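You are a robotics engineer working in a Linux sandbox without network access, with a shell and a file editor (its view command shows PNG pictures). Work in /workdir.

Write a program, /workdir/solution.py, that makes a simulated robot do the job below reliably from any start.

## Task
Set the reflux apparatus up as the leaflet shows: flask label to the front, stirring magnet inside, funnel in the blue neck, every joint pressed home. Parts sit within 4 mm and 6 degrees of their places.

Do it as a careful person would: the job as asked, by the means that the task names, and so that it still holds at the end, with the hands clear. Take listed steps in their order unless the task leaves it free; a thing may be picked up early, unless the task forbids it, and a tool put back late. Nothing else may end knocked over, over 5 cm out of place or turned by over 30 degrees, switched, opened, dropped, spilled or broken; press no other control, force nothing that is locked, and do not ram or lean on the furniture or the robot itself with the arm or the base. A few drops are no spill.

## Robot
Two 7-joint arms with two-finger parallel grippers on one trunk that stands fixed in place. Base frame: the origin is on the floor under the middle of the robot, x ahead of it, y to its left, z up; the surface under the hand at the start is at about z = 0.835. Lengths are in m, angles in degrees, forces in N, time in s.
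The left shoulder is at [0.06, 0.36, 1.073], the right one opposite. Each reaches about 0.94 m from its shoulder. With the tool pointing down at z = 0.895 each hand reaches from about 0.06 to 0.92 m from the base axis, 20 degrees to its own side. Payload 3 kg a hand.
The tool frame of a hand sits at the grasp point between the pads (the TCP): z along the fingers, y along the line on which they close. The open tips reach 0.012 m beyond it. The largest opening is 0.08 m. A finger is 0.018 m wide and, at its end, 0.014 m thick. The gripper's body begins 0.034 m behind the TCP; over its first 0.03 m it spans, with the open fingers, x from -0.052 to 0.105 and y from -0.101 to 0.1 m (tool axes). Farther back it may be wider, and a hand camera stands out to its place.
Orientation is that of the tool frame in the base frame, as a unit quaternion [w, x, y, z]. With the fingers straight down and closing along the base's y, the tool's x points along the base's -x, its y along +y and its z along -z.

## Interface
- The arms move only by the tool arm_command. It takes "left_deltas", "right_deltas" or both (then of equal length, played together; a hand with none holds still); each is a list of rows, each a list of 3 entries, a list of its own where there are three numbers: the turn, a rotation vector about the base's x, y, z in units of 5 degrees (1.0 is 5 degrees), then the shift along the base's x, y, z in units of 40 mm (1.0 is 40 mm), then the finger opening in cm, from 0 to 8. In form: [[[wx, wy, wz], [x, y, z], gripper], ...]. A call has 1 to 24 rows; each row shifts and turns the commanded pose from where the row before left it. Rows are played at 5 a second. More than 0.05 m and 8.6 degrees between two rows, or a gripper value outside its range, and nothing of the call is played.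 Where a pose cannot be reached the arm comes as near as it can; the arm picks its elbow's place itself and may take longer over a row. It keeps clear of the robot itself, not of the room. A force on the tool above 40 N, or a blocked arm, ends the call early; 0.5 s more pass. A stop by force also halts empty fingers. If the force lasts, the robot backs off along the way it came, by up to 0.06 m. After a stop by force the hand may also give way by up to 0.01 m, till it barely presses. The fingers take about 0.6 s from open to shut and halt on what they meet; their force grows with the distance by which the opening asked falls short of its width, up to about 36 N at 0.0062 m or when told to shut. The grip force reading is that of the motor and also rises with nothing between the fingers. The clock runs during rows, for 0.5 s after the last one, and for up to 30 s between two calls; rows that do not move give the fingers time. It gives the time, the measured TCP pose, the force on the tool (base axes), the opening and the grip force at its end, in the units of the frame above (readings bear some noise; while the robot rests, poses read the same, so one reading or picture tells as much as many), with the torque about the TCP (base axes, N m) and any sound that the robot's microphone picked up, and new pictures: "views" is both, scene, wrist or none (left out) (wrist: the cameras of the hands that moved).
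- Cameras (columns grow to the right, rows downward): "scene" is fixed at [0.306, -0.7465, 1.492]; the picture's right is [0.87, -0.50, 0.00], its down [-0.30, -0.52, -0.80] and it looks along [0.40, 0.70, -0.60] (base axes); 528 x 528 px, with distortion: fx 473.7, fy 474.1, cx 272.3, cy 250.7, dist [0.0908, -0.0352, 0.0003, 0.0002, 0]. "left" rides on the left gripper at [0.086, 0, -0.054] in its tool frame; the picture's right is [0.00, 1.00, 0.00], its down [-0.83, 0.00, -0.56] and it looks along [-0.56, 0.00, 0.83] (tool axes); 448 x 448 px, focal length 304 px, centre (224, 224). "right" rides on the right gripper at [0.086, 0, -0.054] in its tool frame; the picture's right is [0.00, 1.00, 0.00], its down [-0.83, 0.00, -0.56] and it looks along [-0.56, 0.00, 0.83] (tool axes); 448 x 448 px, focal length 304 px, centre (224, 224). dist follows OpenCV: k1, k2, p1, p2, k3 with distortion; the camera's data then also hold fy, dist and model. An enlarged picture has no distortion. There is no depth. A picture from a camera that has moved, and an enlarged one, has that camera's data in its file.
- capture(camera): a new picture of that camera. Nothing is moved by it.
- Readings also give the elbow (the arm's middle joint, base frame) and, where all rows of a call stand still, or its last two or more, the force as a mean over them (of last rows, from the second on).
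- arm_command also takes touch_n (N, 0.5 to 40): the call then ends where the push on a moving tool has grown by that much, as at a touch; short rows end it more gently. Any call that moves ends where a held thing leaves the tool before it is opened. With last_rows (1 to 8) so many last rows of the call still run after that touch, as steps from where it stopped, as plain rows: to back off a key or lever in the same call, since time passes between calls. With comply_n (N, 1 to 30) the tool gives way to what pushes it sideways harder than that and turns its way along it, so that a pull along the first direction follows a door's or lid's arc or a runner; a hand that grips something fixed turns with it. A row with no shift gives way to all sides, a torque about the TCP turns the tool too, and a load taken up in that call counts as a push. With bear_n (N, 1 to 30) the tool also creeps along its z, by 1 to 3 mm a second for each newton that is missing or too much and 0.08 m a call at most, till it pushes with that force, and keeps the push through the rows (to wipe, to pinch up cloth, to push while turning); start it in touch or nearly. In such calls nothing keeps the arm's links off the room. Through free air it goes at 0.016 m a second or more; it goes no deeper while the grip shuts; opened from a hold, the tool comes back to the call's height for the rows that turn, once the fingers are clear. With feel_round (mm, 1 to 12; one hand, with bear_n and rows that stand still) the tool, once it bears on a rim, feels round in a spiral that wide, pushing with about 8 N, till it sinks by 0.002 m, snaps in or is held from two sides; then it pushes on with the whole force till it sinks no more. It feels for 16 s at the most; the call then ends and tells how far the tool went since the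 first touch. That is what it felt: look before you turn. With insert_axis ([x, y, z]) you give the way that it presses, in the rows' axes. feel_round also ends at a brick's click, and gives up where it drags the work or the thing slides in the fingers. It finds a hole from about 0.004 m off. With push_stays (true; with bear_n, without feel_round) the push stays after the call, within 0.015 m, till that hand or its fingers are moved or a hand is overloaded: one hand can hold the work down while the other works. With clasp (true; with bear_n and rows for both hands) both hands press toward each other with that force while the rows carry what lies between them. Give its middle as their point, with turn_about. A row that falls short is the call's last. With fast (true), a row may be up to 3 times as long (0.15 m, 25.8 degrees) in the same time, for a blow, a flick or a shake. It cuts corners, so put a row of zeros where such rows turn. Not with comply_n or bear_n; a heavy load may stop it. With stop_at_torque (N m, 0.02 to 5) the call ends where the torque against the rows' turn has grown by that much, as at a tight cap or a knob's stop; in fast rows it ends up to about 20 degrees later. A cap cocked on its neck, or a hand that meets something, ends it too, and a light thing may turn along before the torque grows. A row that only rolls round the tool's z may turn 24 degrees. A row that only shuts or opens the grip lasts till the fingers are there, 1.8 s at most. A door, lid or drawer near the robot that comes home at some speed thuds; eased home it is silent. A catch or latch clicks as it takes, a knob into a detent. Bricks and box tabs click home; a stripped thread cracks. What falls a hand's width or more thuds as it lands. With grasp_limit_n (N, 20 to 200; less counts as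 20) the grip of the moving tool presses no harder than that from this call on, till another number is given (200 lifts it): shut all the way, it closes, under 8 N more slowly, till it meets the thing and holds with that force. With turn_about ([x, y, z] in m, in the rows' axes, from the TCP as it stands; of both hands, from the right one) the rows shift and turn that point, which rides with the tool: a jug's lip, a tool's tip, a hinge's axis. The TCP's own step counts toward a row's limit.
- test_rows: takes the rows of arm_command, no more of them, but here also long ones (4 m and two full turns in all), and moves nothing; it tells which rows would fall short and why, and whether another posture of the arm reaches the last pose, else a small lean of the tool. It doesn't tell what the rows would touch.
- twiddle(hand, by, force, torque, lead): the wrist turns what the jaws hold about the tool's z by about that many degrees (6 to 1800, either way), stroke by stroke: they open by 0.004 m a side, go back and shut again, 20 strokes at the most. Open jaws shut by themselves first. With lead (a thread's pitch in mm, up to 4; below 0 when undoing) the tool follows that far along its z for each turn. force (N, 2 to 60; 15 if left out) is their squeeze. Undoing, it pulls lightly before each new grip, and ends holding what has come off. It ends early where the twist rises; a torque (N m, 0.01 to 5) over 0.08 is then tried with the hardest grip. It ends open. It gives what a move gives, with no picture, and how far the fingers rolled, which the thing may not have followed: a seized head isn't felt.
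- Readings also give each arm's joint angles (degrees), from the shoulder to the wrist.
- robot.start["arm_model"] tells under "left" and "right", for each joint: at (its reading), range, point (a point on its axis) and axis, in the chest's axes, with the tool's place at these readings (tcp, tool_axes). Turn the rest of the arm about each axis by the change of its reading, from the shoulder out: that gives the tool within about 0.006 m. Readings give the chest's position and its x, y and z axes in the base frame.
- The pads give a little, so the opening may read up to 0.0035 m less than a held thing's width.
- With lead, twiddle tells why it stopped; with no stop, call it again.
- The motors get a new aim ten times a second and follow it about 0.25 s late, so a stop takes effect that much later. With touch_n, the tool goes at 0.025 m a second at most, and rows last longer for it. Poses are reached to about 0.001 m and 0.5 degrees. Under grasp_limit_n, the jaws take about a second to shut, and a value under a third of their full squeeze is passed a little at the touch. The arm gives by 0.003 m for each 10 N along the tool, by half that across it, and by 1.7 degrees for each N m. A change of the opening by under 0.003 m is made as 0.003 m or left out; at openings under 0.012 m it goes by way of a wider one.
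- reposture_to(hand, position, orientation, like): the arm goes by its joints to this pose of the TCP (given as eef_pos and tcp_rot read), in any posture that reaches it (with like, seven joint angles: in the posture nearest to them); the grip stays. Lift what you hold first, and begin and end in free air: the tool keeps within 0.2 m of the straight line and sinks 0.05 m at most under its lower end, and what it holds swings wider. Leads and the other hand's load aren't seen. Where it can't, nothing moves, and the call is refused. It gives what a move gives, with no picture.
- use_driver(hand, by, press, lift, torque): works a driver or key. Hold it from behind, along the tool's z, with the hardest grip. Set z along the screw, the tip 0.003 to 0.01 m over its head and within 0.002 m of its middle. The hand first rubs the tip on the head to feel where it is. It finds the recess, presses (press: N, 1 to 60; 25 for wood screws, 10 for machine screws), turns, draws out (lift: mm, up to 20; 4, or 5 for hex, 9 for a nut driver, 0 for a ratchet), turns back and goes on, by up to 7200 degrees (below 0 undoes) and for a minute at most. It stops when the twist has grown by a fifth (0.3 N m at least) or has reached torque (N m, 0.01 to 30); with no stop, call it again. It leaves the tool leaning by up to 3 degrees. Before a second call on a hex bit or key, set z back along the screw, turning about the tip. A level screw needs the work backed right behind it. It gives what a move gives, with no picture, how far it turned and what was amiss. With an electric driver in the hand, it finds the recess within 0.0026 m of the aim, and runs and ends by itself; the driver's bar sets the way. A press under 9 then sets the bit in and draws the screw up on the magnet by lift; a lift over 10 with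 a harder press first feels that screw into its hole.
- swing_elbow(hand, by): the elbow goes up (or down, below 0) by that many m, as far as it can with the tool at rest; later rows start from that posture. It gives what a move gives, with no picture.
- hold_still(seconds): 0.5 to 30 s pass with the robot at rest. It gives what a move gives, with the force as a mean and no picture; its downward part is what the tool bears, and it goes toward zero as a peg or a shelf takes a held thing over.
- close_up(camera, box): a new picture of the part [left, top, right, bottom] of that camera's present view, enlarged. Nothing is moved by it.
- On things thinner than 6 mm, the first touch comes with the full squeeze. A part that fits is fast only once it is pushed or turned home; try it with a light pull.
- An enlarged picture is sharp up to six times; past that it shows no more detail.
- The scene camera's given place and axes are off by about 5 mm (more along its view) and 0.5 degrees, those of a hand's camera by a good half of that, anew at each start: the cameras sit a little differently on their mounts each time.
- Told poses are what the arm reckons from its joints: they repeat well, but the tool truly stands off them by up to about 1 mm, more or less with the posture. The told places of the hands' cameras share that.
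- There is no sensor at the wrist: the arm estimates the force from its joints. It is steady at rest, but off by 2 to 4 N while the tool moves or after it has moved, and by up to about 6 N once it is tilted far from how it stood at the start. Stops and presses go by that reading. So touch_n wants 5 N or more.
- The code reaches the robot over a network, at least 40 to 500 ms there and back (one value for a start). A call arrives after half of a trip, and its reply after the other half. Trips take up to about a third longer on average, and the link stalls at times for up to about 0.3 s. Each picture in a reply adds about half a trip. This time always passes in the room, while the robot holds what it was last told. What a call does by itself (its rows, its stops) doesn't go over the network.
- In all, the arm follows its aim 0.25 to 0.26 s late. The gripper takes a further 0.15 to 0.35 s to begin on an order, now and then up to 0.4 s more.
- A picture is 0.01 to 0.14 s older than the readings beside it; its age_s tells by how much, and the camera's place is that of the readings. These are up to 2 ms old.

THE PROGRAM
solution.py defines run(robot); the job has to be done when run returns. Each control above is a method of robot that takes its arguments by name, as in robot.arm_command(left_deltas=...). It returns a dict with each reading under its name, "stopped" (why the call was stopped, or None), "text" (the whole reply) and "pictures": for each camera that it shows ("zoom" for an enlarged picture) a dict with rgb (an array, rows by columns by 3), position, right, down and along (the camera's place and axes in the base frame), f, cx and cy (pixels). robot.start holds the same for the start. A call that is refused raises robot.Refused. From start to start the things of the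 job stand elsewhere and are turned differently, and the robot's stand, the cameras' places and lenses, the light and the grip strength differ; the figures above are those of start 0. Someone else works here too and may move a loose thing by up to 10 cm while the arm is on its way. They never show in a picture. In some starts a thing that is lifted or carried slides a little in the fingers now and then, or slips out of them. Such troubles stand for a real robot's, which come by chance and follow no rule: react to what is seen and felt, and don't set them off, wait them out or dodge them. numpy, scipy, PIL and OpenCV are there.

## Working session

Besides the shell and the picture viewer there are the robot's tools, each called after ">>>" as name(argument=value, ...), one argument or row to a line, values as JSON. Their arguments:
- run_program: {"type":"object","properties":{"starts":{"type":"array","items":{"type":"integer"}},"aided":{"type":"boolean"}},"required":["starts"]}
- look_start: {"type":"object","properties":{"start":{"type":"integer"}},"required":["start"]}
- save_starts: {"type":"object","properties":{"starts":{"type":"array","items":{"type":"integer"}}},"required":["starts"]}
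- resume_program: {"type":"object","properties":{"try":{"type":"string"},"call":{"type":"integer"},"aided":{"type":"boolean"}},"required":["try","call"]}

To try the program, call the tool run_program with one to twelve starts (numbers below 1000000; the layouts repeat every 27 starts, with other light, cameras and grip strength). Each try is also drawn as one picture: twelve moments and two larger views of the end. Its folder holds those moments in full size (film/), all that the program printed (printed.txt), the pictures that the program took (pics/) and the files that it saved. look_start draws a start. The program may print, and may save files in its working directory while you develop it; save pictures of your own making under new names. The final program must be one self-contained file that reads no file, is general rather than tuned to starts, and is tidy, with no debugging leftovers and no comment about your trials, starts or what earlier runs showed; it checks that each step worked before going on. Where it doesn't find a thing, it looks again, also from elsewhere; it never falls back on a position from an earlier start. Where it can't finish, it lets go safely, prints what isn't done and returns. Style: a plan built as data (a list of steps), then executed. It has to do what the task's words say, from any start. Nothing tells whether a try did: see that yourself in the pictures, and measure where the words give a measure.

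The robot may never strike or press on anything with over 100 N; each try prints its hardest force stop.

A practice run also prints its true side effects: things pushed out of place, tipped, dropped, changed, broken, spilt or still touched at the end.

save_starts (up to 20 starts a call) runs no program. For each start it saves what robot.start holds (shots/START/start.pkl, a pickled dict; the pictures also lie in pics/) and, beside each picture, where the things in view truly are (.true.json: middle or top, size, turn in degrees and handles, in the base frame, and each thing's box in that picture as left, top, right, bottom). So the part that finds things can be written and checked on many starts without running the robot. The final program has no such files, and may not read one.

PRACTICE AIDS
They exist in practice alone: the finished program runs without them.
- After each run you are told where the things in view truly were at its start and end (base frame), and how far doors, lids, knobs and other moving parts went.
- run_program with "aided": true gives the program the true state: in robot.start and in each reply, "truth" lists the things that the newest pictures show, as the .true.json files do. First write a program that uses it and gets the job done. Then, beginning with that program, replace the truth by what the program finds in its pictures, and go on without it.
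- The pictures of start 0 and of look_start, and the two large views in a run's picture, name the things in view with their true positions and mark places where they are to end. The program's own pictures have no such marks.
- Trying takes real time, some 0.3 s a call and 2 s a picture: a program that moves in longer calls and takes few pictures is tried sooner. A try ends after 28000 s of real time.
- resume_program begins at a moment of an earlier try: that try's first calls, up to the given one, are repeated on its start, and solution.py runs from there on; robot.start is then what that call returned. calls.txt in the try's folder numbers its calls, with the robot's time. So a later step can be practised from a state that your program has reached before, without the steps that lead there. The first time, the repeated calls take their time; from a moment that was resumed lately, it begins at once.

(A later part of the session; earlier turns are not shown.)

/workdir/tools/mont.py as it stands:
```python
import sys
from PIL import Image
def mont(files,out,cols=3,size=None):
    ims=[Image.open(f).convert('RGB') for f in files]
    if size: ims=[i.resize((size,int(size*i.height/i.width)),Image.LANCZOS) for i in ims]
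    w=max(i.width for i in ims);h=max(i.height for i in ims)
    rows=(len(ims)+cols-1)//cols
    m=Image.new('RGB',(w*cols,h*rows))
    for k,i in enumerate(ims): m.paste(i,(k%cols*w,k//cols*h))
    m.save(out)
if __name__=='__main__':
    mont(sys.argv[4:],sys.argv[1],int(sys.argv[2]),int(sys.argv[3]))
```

>>> run_program(
  starts=[0,1,2,3,4,5,6,7,8,9,10,11],
  aided=true,
)

```text
start 0: the program ran to its end; ended at 63 s after 77 calls; force stops 0; side effects: none; picture: runs/007_start0/film.png
truly, at the start (base frame, m): heating block middle [0.813, -0.082, 0.864], turned -76.0 degrees; stirring magnet middle [0.625, -0.39, 0.868], turned -90.0 degrees; dial thermometer middle [0.787, 0.189, 0.852], turned 51.0 degrees; three-neck flask middle [0.619, 0.145, 0.884], turned 91.0 degrees; thermometer adaptor middle [0.652, 0.049, 0.845], turned 61.0 degrees; rubber sleeve middle [0.628, -0.342, 0.872], turned -89.0 degrees; stem thermometer middle [0.776, 0.301, 0.925], turned -90.0 degrees; dropping funnel middle [0.733, -0.21, 0.917], turned -90.0 degrees; funnel stopper middle [0.685, -0.137, 0.845], turned 171.0 degrees; coil condenser middle [0.588, -0.153, 0.848], turned -55.0 degrees; drying tube middle [0.797, -0.362, 0.847], turned -81.0 degrees; vented bung middle [0.622, 0.016, 0.845], turned 96.0 degrees
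truly, at the end (base frame, m): heating block middle [0.813, -0.082, 0.864], turned -76.0 degrees; stirring magnet middle [0.625, -0.39, 0.868], turned -90.0 degrees; dial thermometer middle [0.787, 0.189, 0.852], turned 51.0 degrees; three-neck flask middle [0.619, 0.145, 0.884], turned 91.0 degrees; thermometer adaptor middle [0.652, 0.049, 0.845], turned 61.0 degrees; rubber sleeve middle [0.628, -0.342, 0.872], turned -89.0 degrees; stem thermometer middle [0.776, 0.301, 0.925], turned -90.0 degrees; dropping funnel middle [0.733, -0.21, 0.917], turned -90.0 degrees; funnel stopper middle [0.685, -0.137, 0.845], turned 171.0 degrees; coil condenser middle [0.588, -0.153, 0.848], turned -55.0 degrees; drying tube middle [0.797, -0.362, 0.847], turned -81.0 degrees; vented bung middle [0.622, 0.016, 0.845], turned 96.0 degrees
truly, parts that move: bench balance tare key slides from 0 (shut) to 2 (open) mm: -0 at the start, -0 to -0 on the way, -0 at the end

start 1: the program ran to its end; ended at 67 s after 77 calls; force stops 0; side effects: none; picture: runs/007_start1/film.png
truly, at the start (base frame, m): heating block middle [0.792, -0.078, 0.864], turned -13.0 degrees; stirring magnet middle [0.626, -0.415, 0.868], turned -90.0 degrees; dial thermometer middle [0.905, 0.073, 0.852], turned 133.0 degrees; three-neck flask middle [0.736, 0.113, 0.884], turned -105.0 degrees; thermometer adaptor middle [0.674, -0.134, 0.845], turned 19.0 degrees; rubber sleeve middle [0.622, -0.356, 0.872], turned -97.0 degrees; stem thermometer middle [0.776, 0.251, 0.925], turned -90.0 degrees; dropping funnel middle [0.725, -0.192, 0.904], turned -80.0 degrees; funnel stopper middle [0.783, -0.193, 0.847], turned 74.0 degrees; coil condenser middle [0.826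, -0.413, 0.848], turned 142.0 degrees; drying tube middle [0.851, -0.189, 0.847], turned -66.0 degrees; vented bung middle [0.852, -0.27, 0.845], turned -5.0 degrees; bench balance tare key middle [0.703, 0.471, 0.939], slid to -0.0 (shut 0.0, open 0.002)
truly, at the end (base frame, m): heating block middle [0.792, -0.078, 0.864], turned -13.0 degrees; stirring magnet middle [0.626, -0.415, 0.868], turned -90.0 degrees; dial thermometer middle [0.905, 0.073, 0.852], turned 133.0 degrees; three-neck flask middle [0.736, 0.113, 0.884], turned -105.0 degrees; thermometer adaptor middle [0.674, -0.134, 0.845], turned 19.0 degrees; rubber sleeve middle [0.622, -0.356, 0.872], turned -97.0 degrees; stem thermometer middle [0.776, 0.251, 0.925], turned -90.0 degrees; dropping funnel middle [0.725, -0.192, 0.904], turned -80.0 degrees; funnel stopper middle [0.783, -0.193, 0.847], turned 74.0 degrees; coil condenser middle [0.826, -0.413, 0.848], turned 142.0 degrees; drying tube middle [0.851, -0.189, 0.847], turned -66.0 degrees; vented bung middle [0.852, -0.27, 0.845], turned -5.0 degrees; bench balance tare key middle [0.703, 0.471, 0.939], slid to -0.0 (shut 0.0, open 0.002)
truly, parts that move: bench balance tare key slides from 0 (shut) to 2 (open) mm: -0 at the start, -0 to -0 on the way, -0 at the end

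start 2: the program ran to its end; ended at 70 s after 78 calls; force stops 0; side effects: none; picture: runs/007_start2/film.png
truly, at the start (base frame, m): heating block middle [0.766, -0.129, 0.864], turned 83.0 degrees; stirring magnet middle [0.624, -0.415, 0.868], turned -116.0 degrees; dial thermometer middle [0.839, 0.244, 0.852], turned 55.0 degrees; three-neck flask middle [0.693, 0.05, 0.884], turned -173.0 degrees; thermometer adaptor middle [0.79, -0.381, 0.845], turned 147.0 degrees; rubber sleeve middle [0.632, -0.461, 0.872], turned -11.0 degrees; stem thermometer middle [0.776, 0.151, 0.925], turned -90.0 degrees; dropping funnel middle [0.733, -0.36, 0.917], turned -90.0 degrees; funnel stopper middle [0.602, -0.265, 0.845], turned -72.0 degrees; coil condenser middle [0.683, -0.49, 0.918], turned -11.0 degrees; drying tube middle [0.585, -0.371, 0.847], turned -87.0 degrees; vented bung middle [0.807, -0.44, 0.845], turned 63.0 degrees; bench balance tare key middle [0.703, 0.371, 0.939], slid to -0.0 (shut 0.0, open 0.002); bench balance middle [0.83, 0.455, 0.918], turned -90.0 degrees
truly, at the end (base frame, m): heating block middle [0.766, -0.129, 0.864], turned 83.0 degrees; stirring magnet middle [0.624, -0.415, 0.868], turned -116.0 degrees; dial thermometer middle [0.839, 0.244, 0.852], turned 55.0 degrees; three-neck flask middle [0.693, 0.05, 0.884], turned -173.0 degrees; thermometer adaptor middle [0.79, -0.381, 0.845], turned 147.0 degrees; rubber sleeve middle [0.632, -0.461, 0.872], turned -11.0 degrees; stem thermometer middle [0.776, 0.151, 0.925], turned -90.0 degrees; dropping funnel middle [0.733, -0.36, 0.917], turned -90.0 degrees; funnel stopper middle [0.602, -0.265, 0.845], turned -72.0 degrees; coil condenser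 middle [0.683, -0.49, 0.918], turned -11.0 degrees; drying tube middle [0.585, -0.371, 0.847], turned -87.0 degrees; vented bung middle [0.807, -0.44, 0.845], turned 63.0 degrees; bench balance tare key middle [0.703, 0.371, 0.939], slid to -0.0 (shut 0.0, open 0.002)
truly, parts that move: bench balance tare key slides from 0 (shut) to 2 (open) mm: -0 at the start, -0 to -0 on the way, -0 at the end

start 3: the program ran to its end; ended at 103 s after 78 calls; force stops 0; side effects: none; picture: runs/007_start3/film.png
truly, at the start (base frame, m): heating block middle [0.795, -0.07, 0.864], turned -90.0 degrees; stirring magnet middle [0.679, -0.307, 0.868], turned 132.0 degrees; dial thermometer middle [0.827, 0.21, 0.852], turned 105.0 degrees; three-neck flask middle [0.751, 0.104, 0.884], turned 179.0 degrees; thermometer adaptor middle [0.87, -0.416, 0.845], turned -93.0 degrees; rubber sleeve middle [0.659, -0.413, 0.872], turned 150.0 degrees; stem thermometer middle [0.826, 0.251, 0.925], turned -90.0 degrees; dropping funnel middle [0.788, -0.17, 0.849], turned 68.0 degrees; funnel stopper middle [0.717, -0.328, 0.845], turned -175.0 degrees; coil condenser middle [0.685, -0.098, 0.848], turned 164.0 degrees; drying tube middle [0.852, -0.253, 0.847], turned -111.0 degrees; vented bung middle [0.726, -0.251, 0.845], turned -142.0 degrees; bench balance tare key middle [0.753, 0.471, 0.939], slid to -0.0 (shut 0.0, open 0.002)
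truly, at the end (base frame, m): heating block middle [0.795, -0.07, 0.864], turned -90.0 degrees; stirring magnet middle [0.679, -0.307, 0.868], turned 132.0 degrees; dial thermometer middle [0.827, 0.21, 0.852], turned 105.0 degrees; three-neck flask middle [0.751, 0.104, 0.884], turned 179.0 degrees; thermometer adaptor middle [0.87, -0.416, 0.845], turned -93.0 degrees; rubber sleeve middle [0.659, -0.413, 0.872], turned 150.0 degrees; stem thermometer middle [0.826, 0.251, 0.925], turned -90.0 degrees; dropping funnel middle [0.788, -0.17, 0.849], turned 68.0 degrees; funnel stopper middle [0.717, -0.328, 0.845], turned -175.0 degrees; coil condenser middle [0.685, -0.098, 0.848], turned 164.0 degrees; drying tube middle [0.852, -0.253, 0.847], turned -111.0 degrees; vented bung middle [0.726, -0.251, 0.845], turned -142.0 degrees; bench balance tare key middle [0.753, 0.471, 0.939], slid to -0.0 (shut 0.0, open 0.002)
truly, parts that move: bench balance tare key slides from 0 (shut) to 2 (open) mm: -0 at the start, -0 to -0 on the way, -0 at the end

start 4: the program ran to its end; ended at 78 s after 76 calls; force stops 0; side effects: none; picture: runs/007_start4/film.png
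truly, at the start (base frame, m): heating block middle [0.944, 0.099, 0.864], turned -88.0 degrees; stirring magnet middle [0.616, -0.377, 0.868], turned -9.0 degrees; dial thermometer middle [0.818, 0.274, 0.852], turned -64.0 degrees; three-neck flask middle [0.689, 0.032, 0.884], turned -128.0 degrees; thermometer adaptor middle [0.785, -0.313, 0.845], turned 66.0 degrees; rubber sleeve middle [0.629, -0.482, 0.872], turned -9.0 degrees; stem thermometer middle [0.776, 0.201, 0.925], turned -90.0 degrees; dropping funnel middle [0.733, -0.31, 0.917], turned -90.0 degrees; funnel stopper middle [0.643, -0.188, 0.845], turned -42.0 degrees; coil condenser middle [0.777, -0.158, 0.848], turned -21.0 degrees; drying tube middle [0.665, -0.35, 0.847], turned -87.0 degrees; vented bung middle [0.631, -0.096, 0.845], turned 25.0 degrees; bench balance tare key middle [0.703, 0.421, 0.939], slid to -0.0 (shut 0.0, open 0.002)
truly, at the end (base frame, m): heating block middle [0.944, 0.099, 0.864], turned -88.0 degrees; stirring magnet middle [0.616, -0.377, 0.868], turned -9.0 degrees; dial thermometer middle [0.818, 0.274, 0.852], turned -64.0 degrees; three-neck flask middle [0.689, 0.032, 0.884], turned -128.0 degrees; thermometer adaptor middle [0.785, -0.313, 0.845], turned 66.0 degrees; rubber sleeve middle [0.629, -0.482, 0.872], turned -9.0 degrees; stem thermometer middle [0.776, 0.201, 0.925], turned -90.0 degrees; dropping funnel middle [0.733, -0.31, 0.917], turned -90.0 degrees; funnel stopper middle [0.643, -0.188, 0.845], turned -42.0 degrees; coil condenser middle [0.777, -0.158, 0.848], turned -21.0 degrees; drying tube middle [0.665, -0.35, 0.847], turned -87.0 degrees; vented bung middle [0.631, -0.096, 0.845], turned 25.0 degrees; bench balance tare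 key middle [0.703, 0.421, 0.939], slid to -0.0 (shut 0.0, open 0.002)
truly, parts that move: bench balance tare key slides from 0 (shut) to 2 (open) mm: -0 at the start, -0 to -0 on the way, -0 at the end

start 5: the program ran to its end; ended at 63 s after 77 calls; force stops 0; side effects: none; picture: runs/007_start5/film.png
truly, at the start (base frame, m): heating block middle [0.743, -0.03, 0.864], turned -90.0 degrees; stirring magnet middle [0.614, -0.293, 0.868], turned -69.0 degrees; dial thermometer middle [0.712, 0.074, 0.852], turned 60.0 degrees; three-neck flask middle [0.685, 0.214, 0.884], turned -26.0 degrees; thermometer adaptor middle [0.622, 0.061, 0.845], turned -14.0 degrees; rubber sleeve middle [0.625, -0.348, 0.872], turned -114.0 degrees; stem thermometer middle [0.776, 0.301, 0.925], turned -90.0 degrees; dropping funnel middle [0.58, -0.249, 0.862], turned 49.0 degrees; funnel stopper middle [0.606, -0.07, 0.846], turned -7.0 degrees; coil condenser middle [0.782, -0.152, 0.918], turned -8.0 degrees; drying tube middle [0.605, -0.023, 0.847], turned -33.0 degrees; vented bung middle [0.816, 0.089, 0.845], turned 126.0 degrees; bench balance tare key middle [0.703, 0.521, 0.939], slid to -0.0 (shut 0.0, open 0.002); leaflet middle [0.989, -0.244, 0.968], turned -87.0 degrees
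truly, at the end (base frame, m): heating block middle [0.743, -0.03, 0.864], turned -90.0 degrees; stirring magnet middle [0.614, -0.293, 0.868], turned -69.0 degrees; dial thermometer middle [0.712, 0.074, 0.852], turned 60.0 degrees; three-neck flask middle [0.685, 0.214, 0.884], turned -26.0 degrees; thermometer adaptor middle [0.622, 0.061, 0.845], turned -14.0 degrees; rubber sleeve middle [0.625, -0.348, 0.872], turned -114.0 degrees; stem thermometer middle [0.776, 0.301, 0.925], turned -90.0 degrees; dropping funnel middle [0.58, -0.249, 0.862], turned 49.0 degrees; funnel stopper middle [0.606, -0.07, 0.846], turned -7.0 degrees; coil condenser middle [0.782, -0.152, 0.918], turned -8.0 degrees; drying tube middle [0.605, -0.023, 0.847], turned -33.0 degrees; vented bung middle [0.816, 0.089, 0.845], turned 126.0 degrees
truly, parts that move: bench balance tare key slides from 0 (shut) to 2 (open) mm: -0 at the start, -0 to -0 on the way, -0 at the end

start 6: the program ran to its end; ended at 113 s after 78 calls; force stops 0; side effects: none; picture: runs/007_start6/film.png
truly, at the start (base frame, m): heating block middle [0.609, -0.167, 0.864], turned 175.0 degrees; stirring magnet middle [0.625, -0.54, 0.868], turned -90.0 degrees; dial thermometer middle [0.847, -0.034, 0.852], turned 139.0 degrees; three-neck flask middle [0.658, 0.024, 0.884], turned -152.0 degrees; thermometer adaptor middle [0.79, -0.383, 0.845], turned 24.0 degrees; rubber sleeve middle [0.623, -0.502, 0.872], turned -90.0 degrees; stem thermometer middle [0.776, 0.151, 0.925], turned -90.0 degrees; dropping funnel middle [0.711, -0.285, 0.904], turned 82.0 degrees; funnel stopper middle [0.722, -0.206, 0.845], turned 138.0 degrees; coil condenser middle [0.858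, -0.305, 0.848], turned 25.0 degrees; drying tube middle [0.767, -0.287, 0.847], turned -28.0 degrees; vented bung middle [0.83, -0.439, 0.845], turned 92.0 degrees; bench balance tare key middle [0.703, 0.371, 0.939], slid to -0.0 (shut 0.0, open 0.002)
truly, at the end (base frame, m): heating block middle [0.609, -0.167, 0.864], turned 175.0 degrees; stirring magnet middle [0.625, -0.54, 0.868], turned -90.0 degrees; dial thermometer middle [0.847, -0.034, 0.852], turned 139.0 degrees; three-neck flask middle [0.658, 0.024, 0.884], turned -152.0 degrees; thermometer adaptor middle [0.79, -0.383, 0.845], turned 24.0 degrees; rubber sleeve middle [0.623, -0.502, 0.872], turned -90.0 degrees; stem thermometer middle [0.776, 0.151, 0.925], turned -90.0 degrees; dropping funnel middle [0.711, -0.285, 0.904], turned 82.0 degrees; funnel stopper middle [0.722, -0.206, 0.845], turned 138.0 degrees; coil condenser middle [0.858, -0.305, 0.848], turned 25.0 degrees; drying tube middle [0.767, -0.287, 0.847], turned -28.0 degrees; vented bung middle [0.83, -0.439, 0.845], turned 92.0 degrees; bench balance tare key middle [0.703, 0.371, 0.939], slid to -0.0 (shut 0.0, open 0.002)
truly, parts that move: bench balance tare key slides from 0 (shut) to 2 (open) mm: -0 at the start, -0 to -0 on the way, -0 at the end

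start 7: the program ran to its end; ended at 62 s after 76 calls; force stops 0; side effects: none; picture: runs/007_start7/film.png
truly, at the start (base frame, m): heating block middle [0.743, -0.03, 0.864], turned -90.0 degrees; stirring magnet middle [0.625, -0.39, 0.868], turned -90.0 degrees; dial thermometer middle [0.898, 0.124, 0.852], turned -63.0 degrees; three-neck flask middle [0.697, 0.14, 0.884], turned -25.0 degrees; thermometer adaptor middle [0.625, -0.118, 0.845], turned -86.0 degrees; rubber sleeve middle [0.621, -0.333, 0.872], turned -98.0 degrees; stem thermometer middle [0.776, 0.301, 0.925], turned -90.0 degrees; dropping funnel middle [0.739, -0.136, 0.85], turned -107.0 degrees; funnel stopper middle [0.782, -0.225, 0.845], turned -88.0 degrees; coil condenser middle [0.857, -0.19, 0.848], turned -179.0 degrees; drying tube middle [0.684, -0.4, 0.847], turned 97.0 degrees; vented bung middle [0.604, -0.077, 0.845], turned 46.0 degrees; bench balance tare key middle [0.703, 0.521, 0.939], slid to -0.0 (shut 0.0, open 0.002)
truly, at the end (base frame, m): heating block middle [0.743, -0.03, 0.864], turned -90.0 degrees; stirring magnet middle [0.625, -0.39, 0.868], turned -90.0 degrees; dial thermometer middle [0.898, 0.124, 0.852], turned -63.0 degrees; three-neck flask middle [0.697, 0.14, 0.884], turned -25.0 degrees; thermometer adaptor middle [0.625, -0.118, 0.845], turned -86.0 degrees; rubber sleeve middle [0.621, -0.333, 0.872], turned -98.0 degrees; stem thermometer middle [0.776, 0.301, 0.925], turned -90.0 degrees; dropping funnel middle [0.739, -0.136, 0.85], turned -107.0 degrees; funnel stopper middle [0.782, -0.225, 0.845], turned -88.0 degrees; coil condenser middle [0.857, -0.19, 0.848], turned -179.0 degrees; drying tube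 middle [0.684, -0.4, 0.847], turned 97.0 degrees; vented bung middle [0.604, -0.077, 0.845], turned 46.0 degrees; bench balance tare key middle [0.703, 0.521, 0.939], slid to -0.0 (shut 0.0, open 0.002)
truly, parts that move: bench balance tare key slides from 0 (shut) to 2 (open) mm: -0 at the start, -0 to -0 on the way, -0 at the end

start 8: the program ran to its end; ended at 69 s after 77 calls; force stops 0; side effects: none; picture: runs/007_start8/film.png
truly, at the start (base frame, m): heating block middle [0.683, -0.011, 0.864], turned -152.0 degrees; stirring magnet middle [0.675, -0.39, 0.868], turned -90.0 degrees; dial thermometer middle [0.655, 0.252, 0.852], turned -23.0 degrees; three-neck flask middle [0.792, 0.178, 0.902], turned -118.0 degrees; thermometer adaptor middle [0.835, -0.341, 0.845], turned 64.0 degrees; rubber sleeve middle [0.678, -0.302, 0.872], turned -106.0 degrees; stem thermometer middle [0.826, 0.301, 0.925], turned -90.0 degrees; dropping funnel middle [0.789, -0.137, 0.849], turned -61.0 degrees; funnel stopper middle [0.856, -0.061, 0.845], turned 79.0 degrees; coil condenser middle [0.613, -0.326, 0.848], turned -176.0 degrees; drying tube middle [0.72, -0.14, 0.847], turned -18.0 degrees; vented bung middle [0.683, -0.137, 0.845], turned -78.0 degrees; bench balance tare key middle [0.753, 0.521, 0.939], slid to -0.0 (shut 0.0, open 0.002)
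truly, at the end (base frame, m): heating block middle [0.683, -0.011, 0.864], turned -152.0 degrees; stirring magnet middle [0.675, -0.39, 0.868], turned -90.0 degrees; dial thermometer middle [0.655, 0.252, 0.852], turned -23.0 degrees; three-neck flask middle [0.792, 0.178, 0.902], turned -118.0 degrees; thermometer adaptor middle [0.835, -0.341, 0.845], turned 64.0 degrees; rubber sleeve middle [0.678, -0.302, 0.872], turned -106.0 degrees; stem thermometer middle [0.826, 0.301, 0.925], turned -90.0 degrees; dropping funnel middle [0.789, -0.137, 0.849], turned -61.0 degrees; funnel stopper middle [0.856, -0.061, 0.845], turned 79.0 degrees; coil condenser middle [0.613, -0.326, 0.848], turned -176.0 degrees; drying tube middle [0.72, -0.14, 0.847], turned -18.0 degrees; vented bung middle [0.683, -0.137, 0.845], turned -78.0 degrees
truly, parts that move: bench balance tare key slides from 0 (shut) to 2 (open) mm: -0 at the start, -0 to -0 on the way, -0 at the end

start 9: the program ran to its end; ended at 69 s after 78 calls; force stops 0; side effects: none; picture: runs/007_start9/film.png
truly, at the start (base frame, m): heating block middle [0.799, -0.06, 0.864], turned -179.0 degrees; stirring magnet middle [0.625, -0.44, 0.868], turned -90.0 degrees; dial thermometer middle [0.605, -0.055, 0.852], turned 129.0 degrees; three-neck flask middle [0.697, 0.115, 0.884], turned -133.0 degrees; thermometer adaptor middle [0.821, -0.181, 0.845], turned 81.0 degrees; rubber sleeve middle [0.616, -0.382, 0.872], turned -79.0 degrees; stem thermometer middle [0.776, 0.251, 0.925], turned -90.0 degrees; dropping funnel middle [0.738, -0.188, 0.849], turned 75.0 degrees; funnel stopper middle [0.66, -0.393, 0.846], turned 134.0 degrees; coil condenser middle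 [0.835, -0.457, 0.848], turned -57.0 degrees; drying tube middle [0.782, -0.389, 0.847], turned -91.0 degrees; vented bung middle [0.843, -0.313, 0.845], turned -7.0 degrees; bench balance tare key middle [0.703, 0.471, 0.939], slid to -0.0 (shut 0.0, open 0.002)
truly, at the end (base frame, m): heating block middle [0.799, -0.06, 0.864], turned -179.0 degrees; stirring magnet middle [0.625, -0.44, 0.868], turned -90.0 degrees; dial thermometer middle [0.605, -0.055, 0.852], turned 129.0 degrees; three-neck flask middle [0.697, 0.115, 0.884], turned -133.0 degrees; thermometer adaptor middle [0.821, -0.181, 0.845], turned 81.0 degrees; rubber sleeve middle [0.616, -0.382, 0.872], turned -79.0 degrees; stem thermometer middle [0.776, 0.251, 0.925], turned -90.0 degrees; dropping funnel middle [0.738, -0.188, 0.849], turned 75.0 degrees; funnel stopper middle [0.66, -0.393, 0.846], turned 134.0 degrees; coil condenser middle [0.835, -0.457, 0.848], turned -57.0 degrees; drying tube middle [0.782, -0.389, 0.847], turned -91.0 degrees; vented bung middle [0.843, -0.313, 0.845], turned -7.0 degrees; bench balance tare key middle [0.703, 0.471, 0.939], slid to -0.0 (shut 0.0, open 0.002)
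truly, parts that move: bench balance tare key slides from 0 (shut) to 2 (open) mm: -0 at the start, -0 to -0 on the way, -0 at the end

start 10: the program ran to its end; ended at 64 s after 78 calls; force stops 0; side effects: none; picture: runs/007_start10/film.png
truly, at the start (base frame, m): heating block middle [0.823, -0.092, 0.864], turned 93.0 degrees; stirring magnet middle [0.632, -0.421, 0.868], turned -172.0 degrees; dial thermometer middle [0.853, 0.25, 0.852], turned -163.0 degrees; three-neck flask middle [0.793, 0.061, 0.884], turned -18.0 degrees; thermometer adaptor middle [0.584, -0.435, 0.845], turned -128.0 degrees; rubber sleeve middle [0.625, -0.294, 0.872], turned -59.0 degrees; stem thermometer middle [0.776, 0.251, 0.925], turned -90.0 degrees; dropping funnel middle [0.737, -0.202, 0.849], turned -82.0 degrees; funnel stopper middle [0.569, -0.227, 0.845], turned 157.0 degrees; coil condenser middle [0.821, -0.313, 0.848], turned 148.0 degrees; drying tube middle [0.629, -0.167, 0.847], turned -37.0 degrees; vented bung middle [0.698, -0.1, 0.845], turned 174.0 degrees
truly, at the end (base frame, m): heating block middle [0.823, -0.092, 0.864], turned 93.0 degrees; stirring magnet middle [0.632, -0.421, 0.868], turned -172.0 degrees; dial thermometer middle [0.853, 0.25, 0.852], turned -163.0 degrees; three-neck flask middle [0.793, 0.061, 0.884], turned -18.0 degrees; thermometer adaptor middle [0.584, -0.435, 0.845], turned -128.0 degrees; rubber sleeve middle [0.625, -0.294, 0.872], turned -59.0 degrees; stem thermometer middle [0.776, 0.251, 0.925], turned -90.0 degrees; dropping funnel middle [0.737, -0.202, 0.849], turned -82.0 degrees; funnel stopper middle [0.569, -0.227, 0.845], turned 157.0 degrees; coil condenser middle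 [0.821, -0.313, 0.848], turned 148.0 degrees; drying tube middle [0.629, -0.167, 0.847], turned -37.0 degrees; vented bung middle [0.698, -0.1, 0.845], turned 174.0 degrees; bench balance tare key middle [0.703, 0.471, 0.939], slid to -0.0 (shut 0.0, open 0.002)
truly, parts that move: bench balance tare key slides from 0 (shut) to 2 (open) mm: -0 at the start, -0 to -0 on the way, -0 at the end

start 11: the program ran to its end; ended at 95 s after 77 calls; force stops 0; side effects: none; picture: runs/007_start11/film.png
truly, at the start (base frame, m): heating block middle [0.644, -0.056, 0.864], turned -175.0 degrees; stirring magnet middle [0.625, -0.39, 0.868], turned -90.0 degrees; dial thermometer middle [0.586, 0.139, 0.852], turned -137.0 degrees; three-neck flask middle [0.722, 0.175, 0.902], turned -62.0 degrees; thermometer adaptor middle [0.699, 0.055, 0.845], turned 61.0 degrees; rubber sleeve middle [0.62, -0.309, 0.872], turned -77.0 degrees; stem thermometer middle [0.776, 0.301, 0.925], turned -90.0 degrees; dropping funnel middle [0.733, -0.21, 0.917], turned -90.0 degrees; funnel stopper middle [0.677, -0.226, 0.847], turned 105.0 degrees; coil condenser middle [0.823, 0.0, 0.848], turned 36.0 degrees; drying tube middle [0.824, -0.36, 0.847], turned 134.0 degrees; vented bung middle [0.827, -0.311, 0.845], turned 1.0 degrees; bench balance tare key middle [0.703, 0.521, 0.939], slid to -0.0 (shut 0.0, open 0.002); bench balance middle [0.83, 0.605, 0.918], turned -90.0 degrees
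truly, at the end (base frame, m): heating block middle [0.644, -0.056, 0.864], turned -175.0 degrees; stirring magnet middle [0.625, -0.39, 0.868], turned -90.0 degrees; dial thermometer middle [0.586, 0.139, 0.852], turned -137.0 degrees; three-neck flask middle [0.722, 0.175, 0.902], turned -62.0 degrees; thermometer adaptor middle [0.699, 0.055, 0.845], turned 61.0 degrees; rubber sleeve middle [0.62, -0.309, 0.872], turned -77.0 degrees; stem thermometer middle [0.776, 0.301, 0.925], turned -90.0 degrees; dropping funnel middle [0.733, -0.21, 0.917], turned -90.0 degrees; funnel stopper middle [0.677, -0.226, 0.847], turned 105.0 degrees; coil condenser middle [0.823, 0.0, 0.848], turned 36.0 degrees; drying tube middle [0.824, -0.36, 0.847], turned 134.0 degrees; vented bung middle [0.827, -0.311, 0.845], turned 1.0 degrees; bench balance tare key middle [0.703, 0.521, 0.939], slid to -0.0 (shut 0.0, open 0.002)
truly, parts that move: bench balance tare key slides from 0 (shut) to 2 (open) mm: -0 at the start, -0 to -0 on the way, -0 at the end
```

```bash
du -sh /workdir/runs
```

```text
757M	/workdir/runs
```

```bash
cd /workdir
python3 - <<'E'
import pickle,numpy as np
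from PIL import Image
m=Image.new('RGB',(448*4,448*3))
k=0
for s in (0,3,5):
  D=pickle.load(open(f'runs/007_start{s}/survey.pkl','rb'))
  D=[v for v in D if v['tag']=='finger']
  for v in [D[0],D[1],D[2],D[5]]: m.paste(Image.fromarray(v['rgb']),(k%4*448,k//4*448));k+=1; print(v['w'],v['f'],v['cx'],v['cy'])
m.save('/tmp/m.png')
E
```

```text
0.0799 909.1 639.1 -197.1
0.0799 909.1 -191.1 -197.1
0.0194 909.1 430.1 -197.1
0.0799 909.1 -191.1 -197.1
0.08 909.1 639.1 -197.1
0.08 909.1 -191.1 -197.1
0.0204 909.1 430.1 -197.1
0.08 909.1 -191.1 -197.1
0.08 909.1 639.1 -197.1
0.08 909.1 -191.1 -197.1
0.0195 909.1 430.1 -197.1
0.08 909.1 -191.1 -197.1
```

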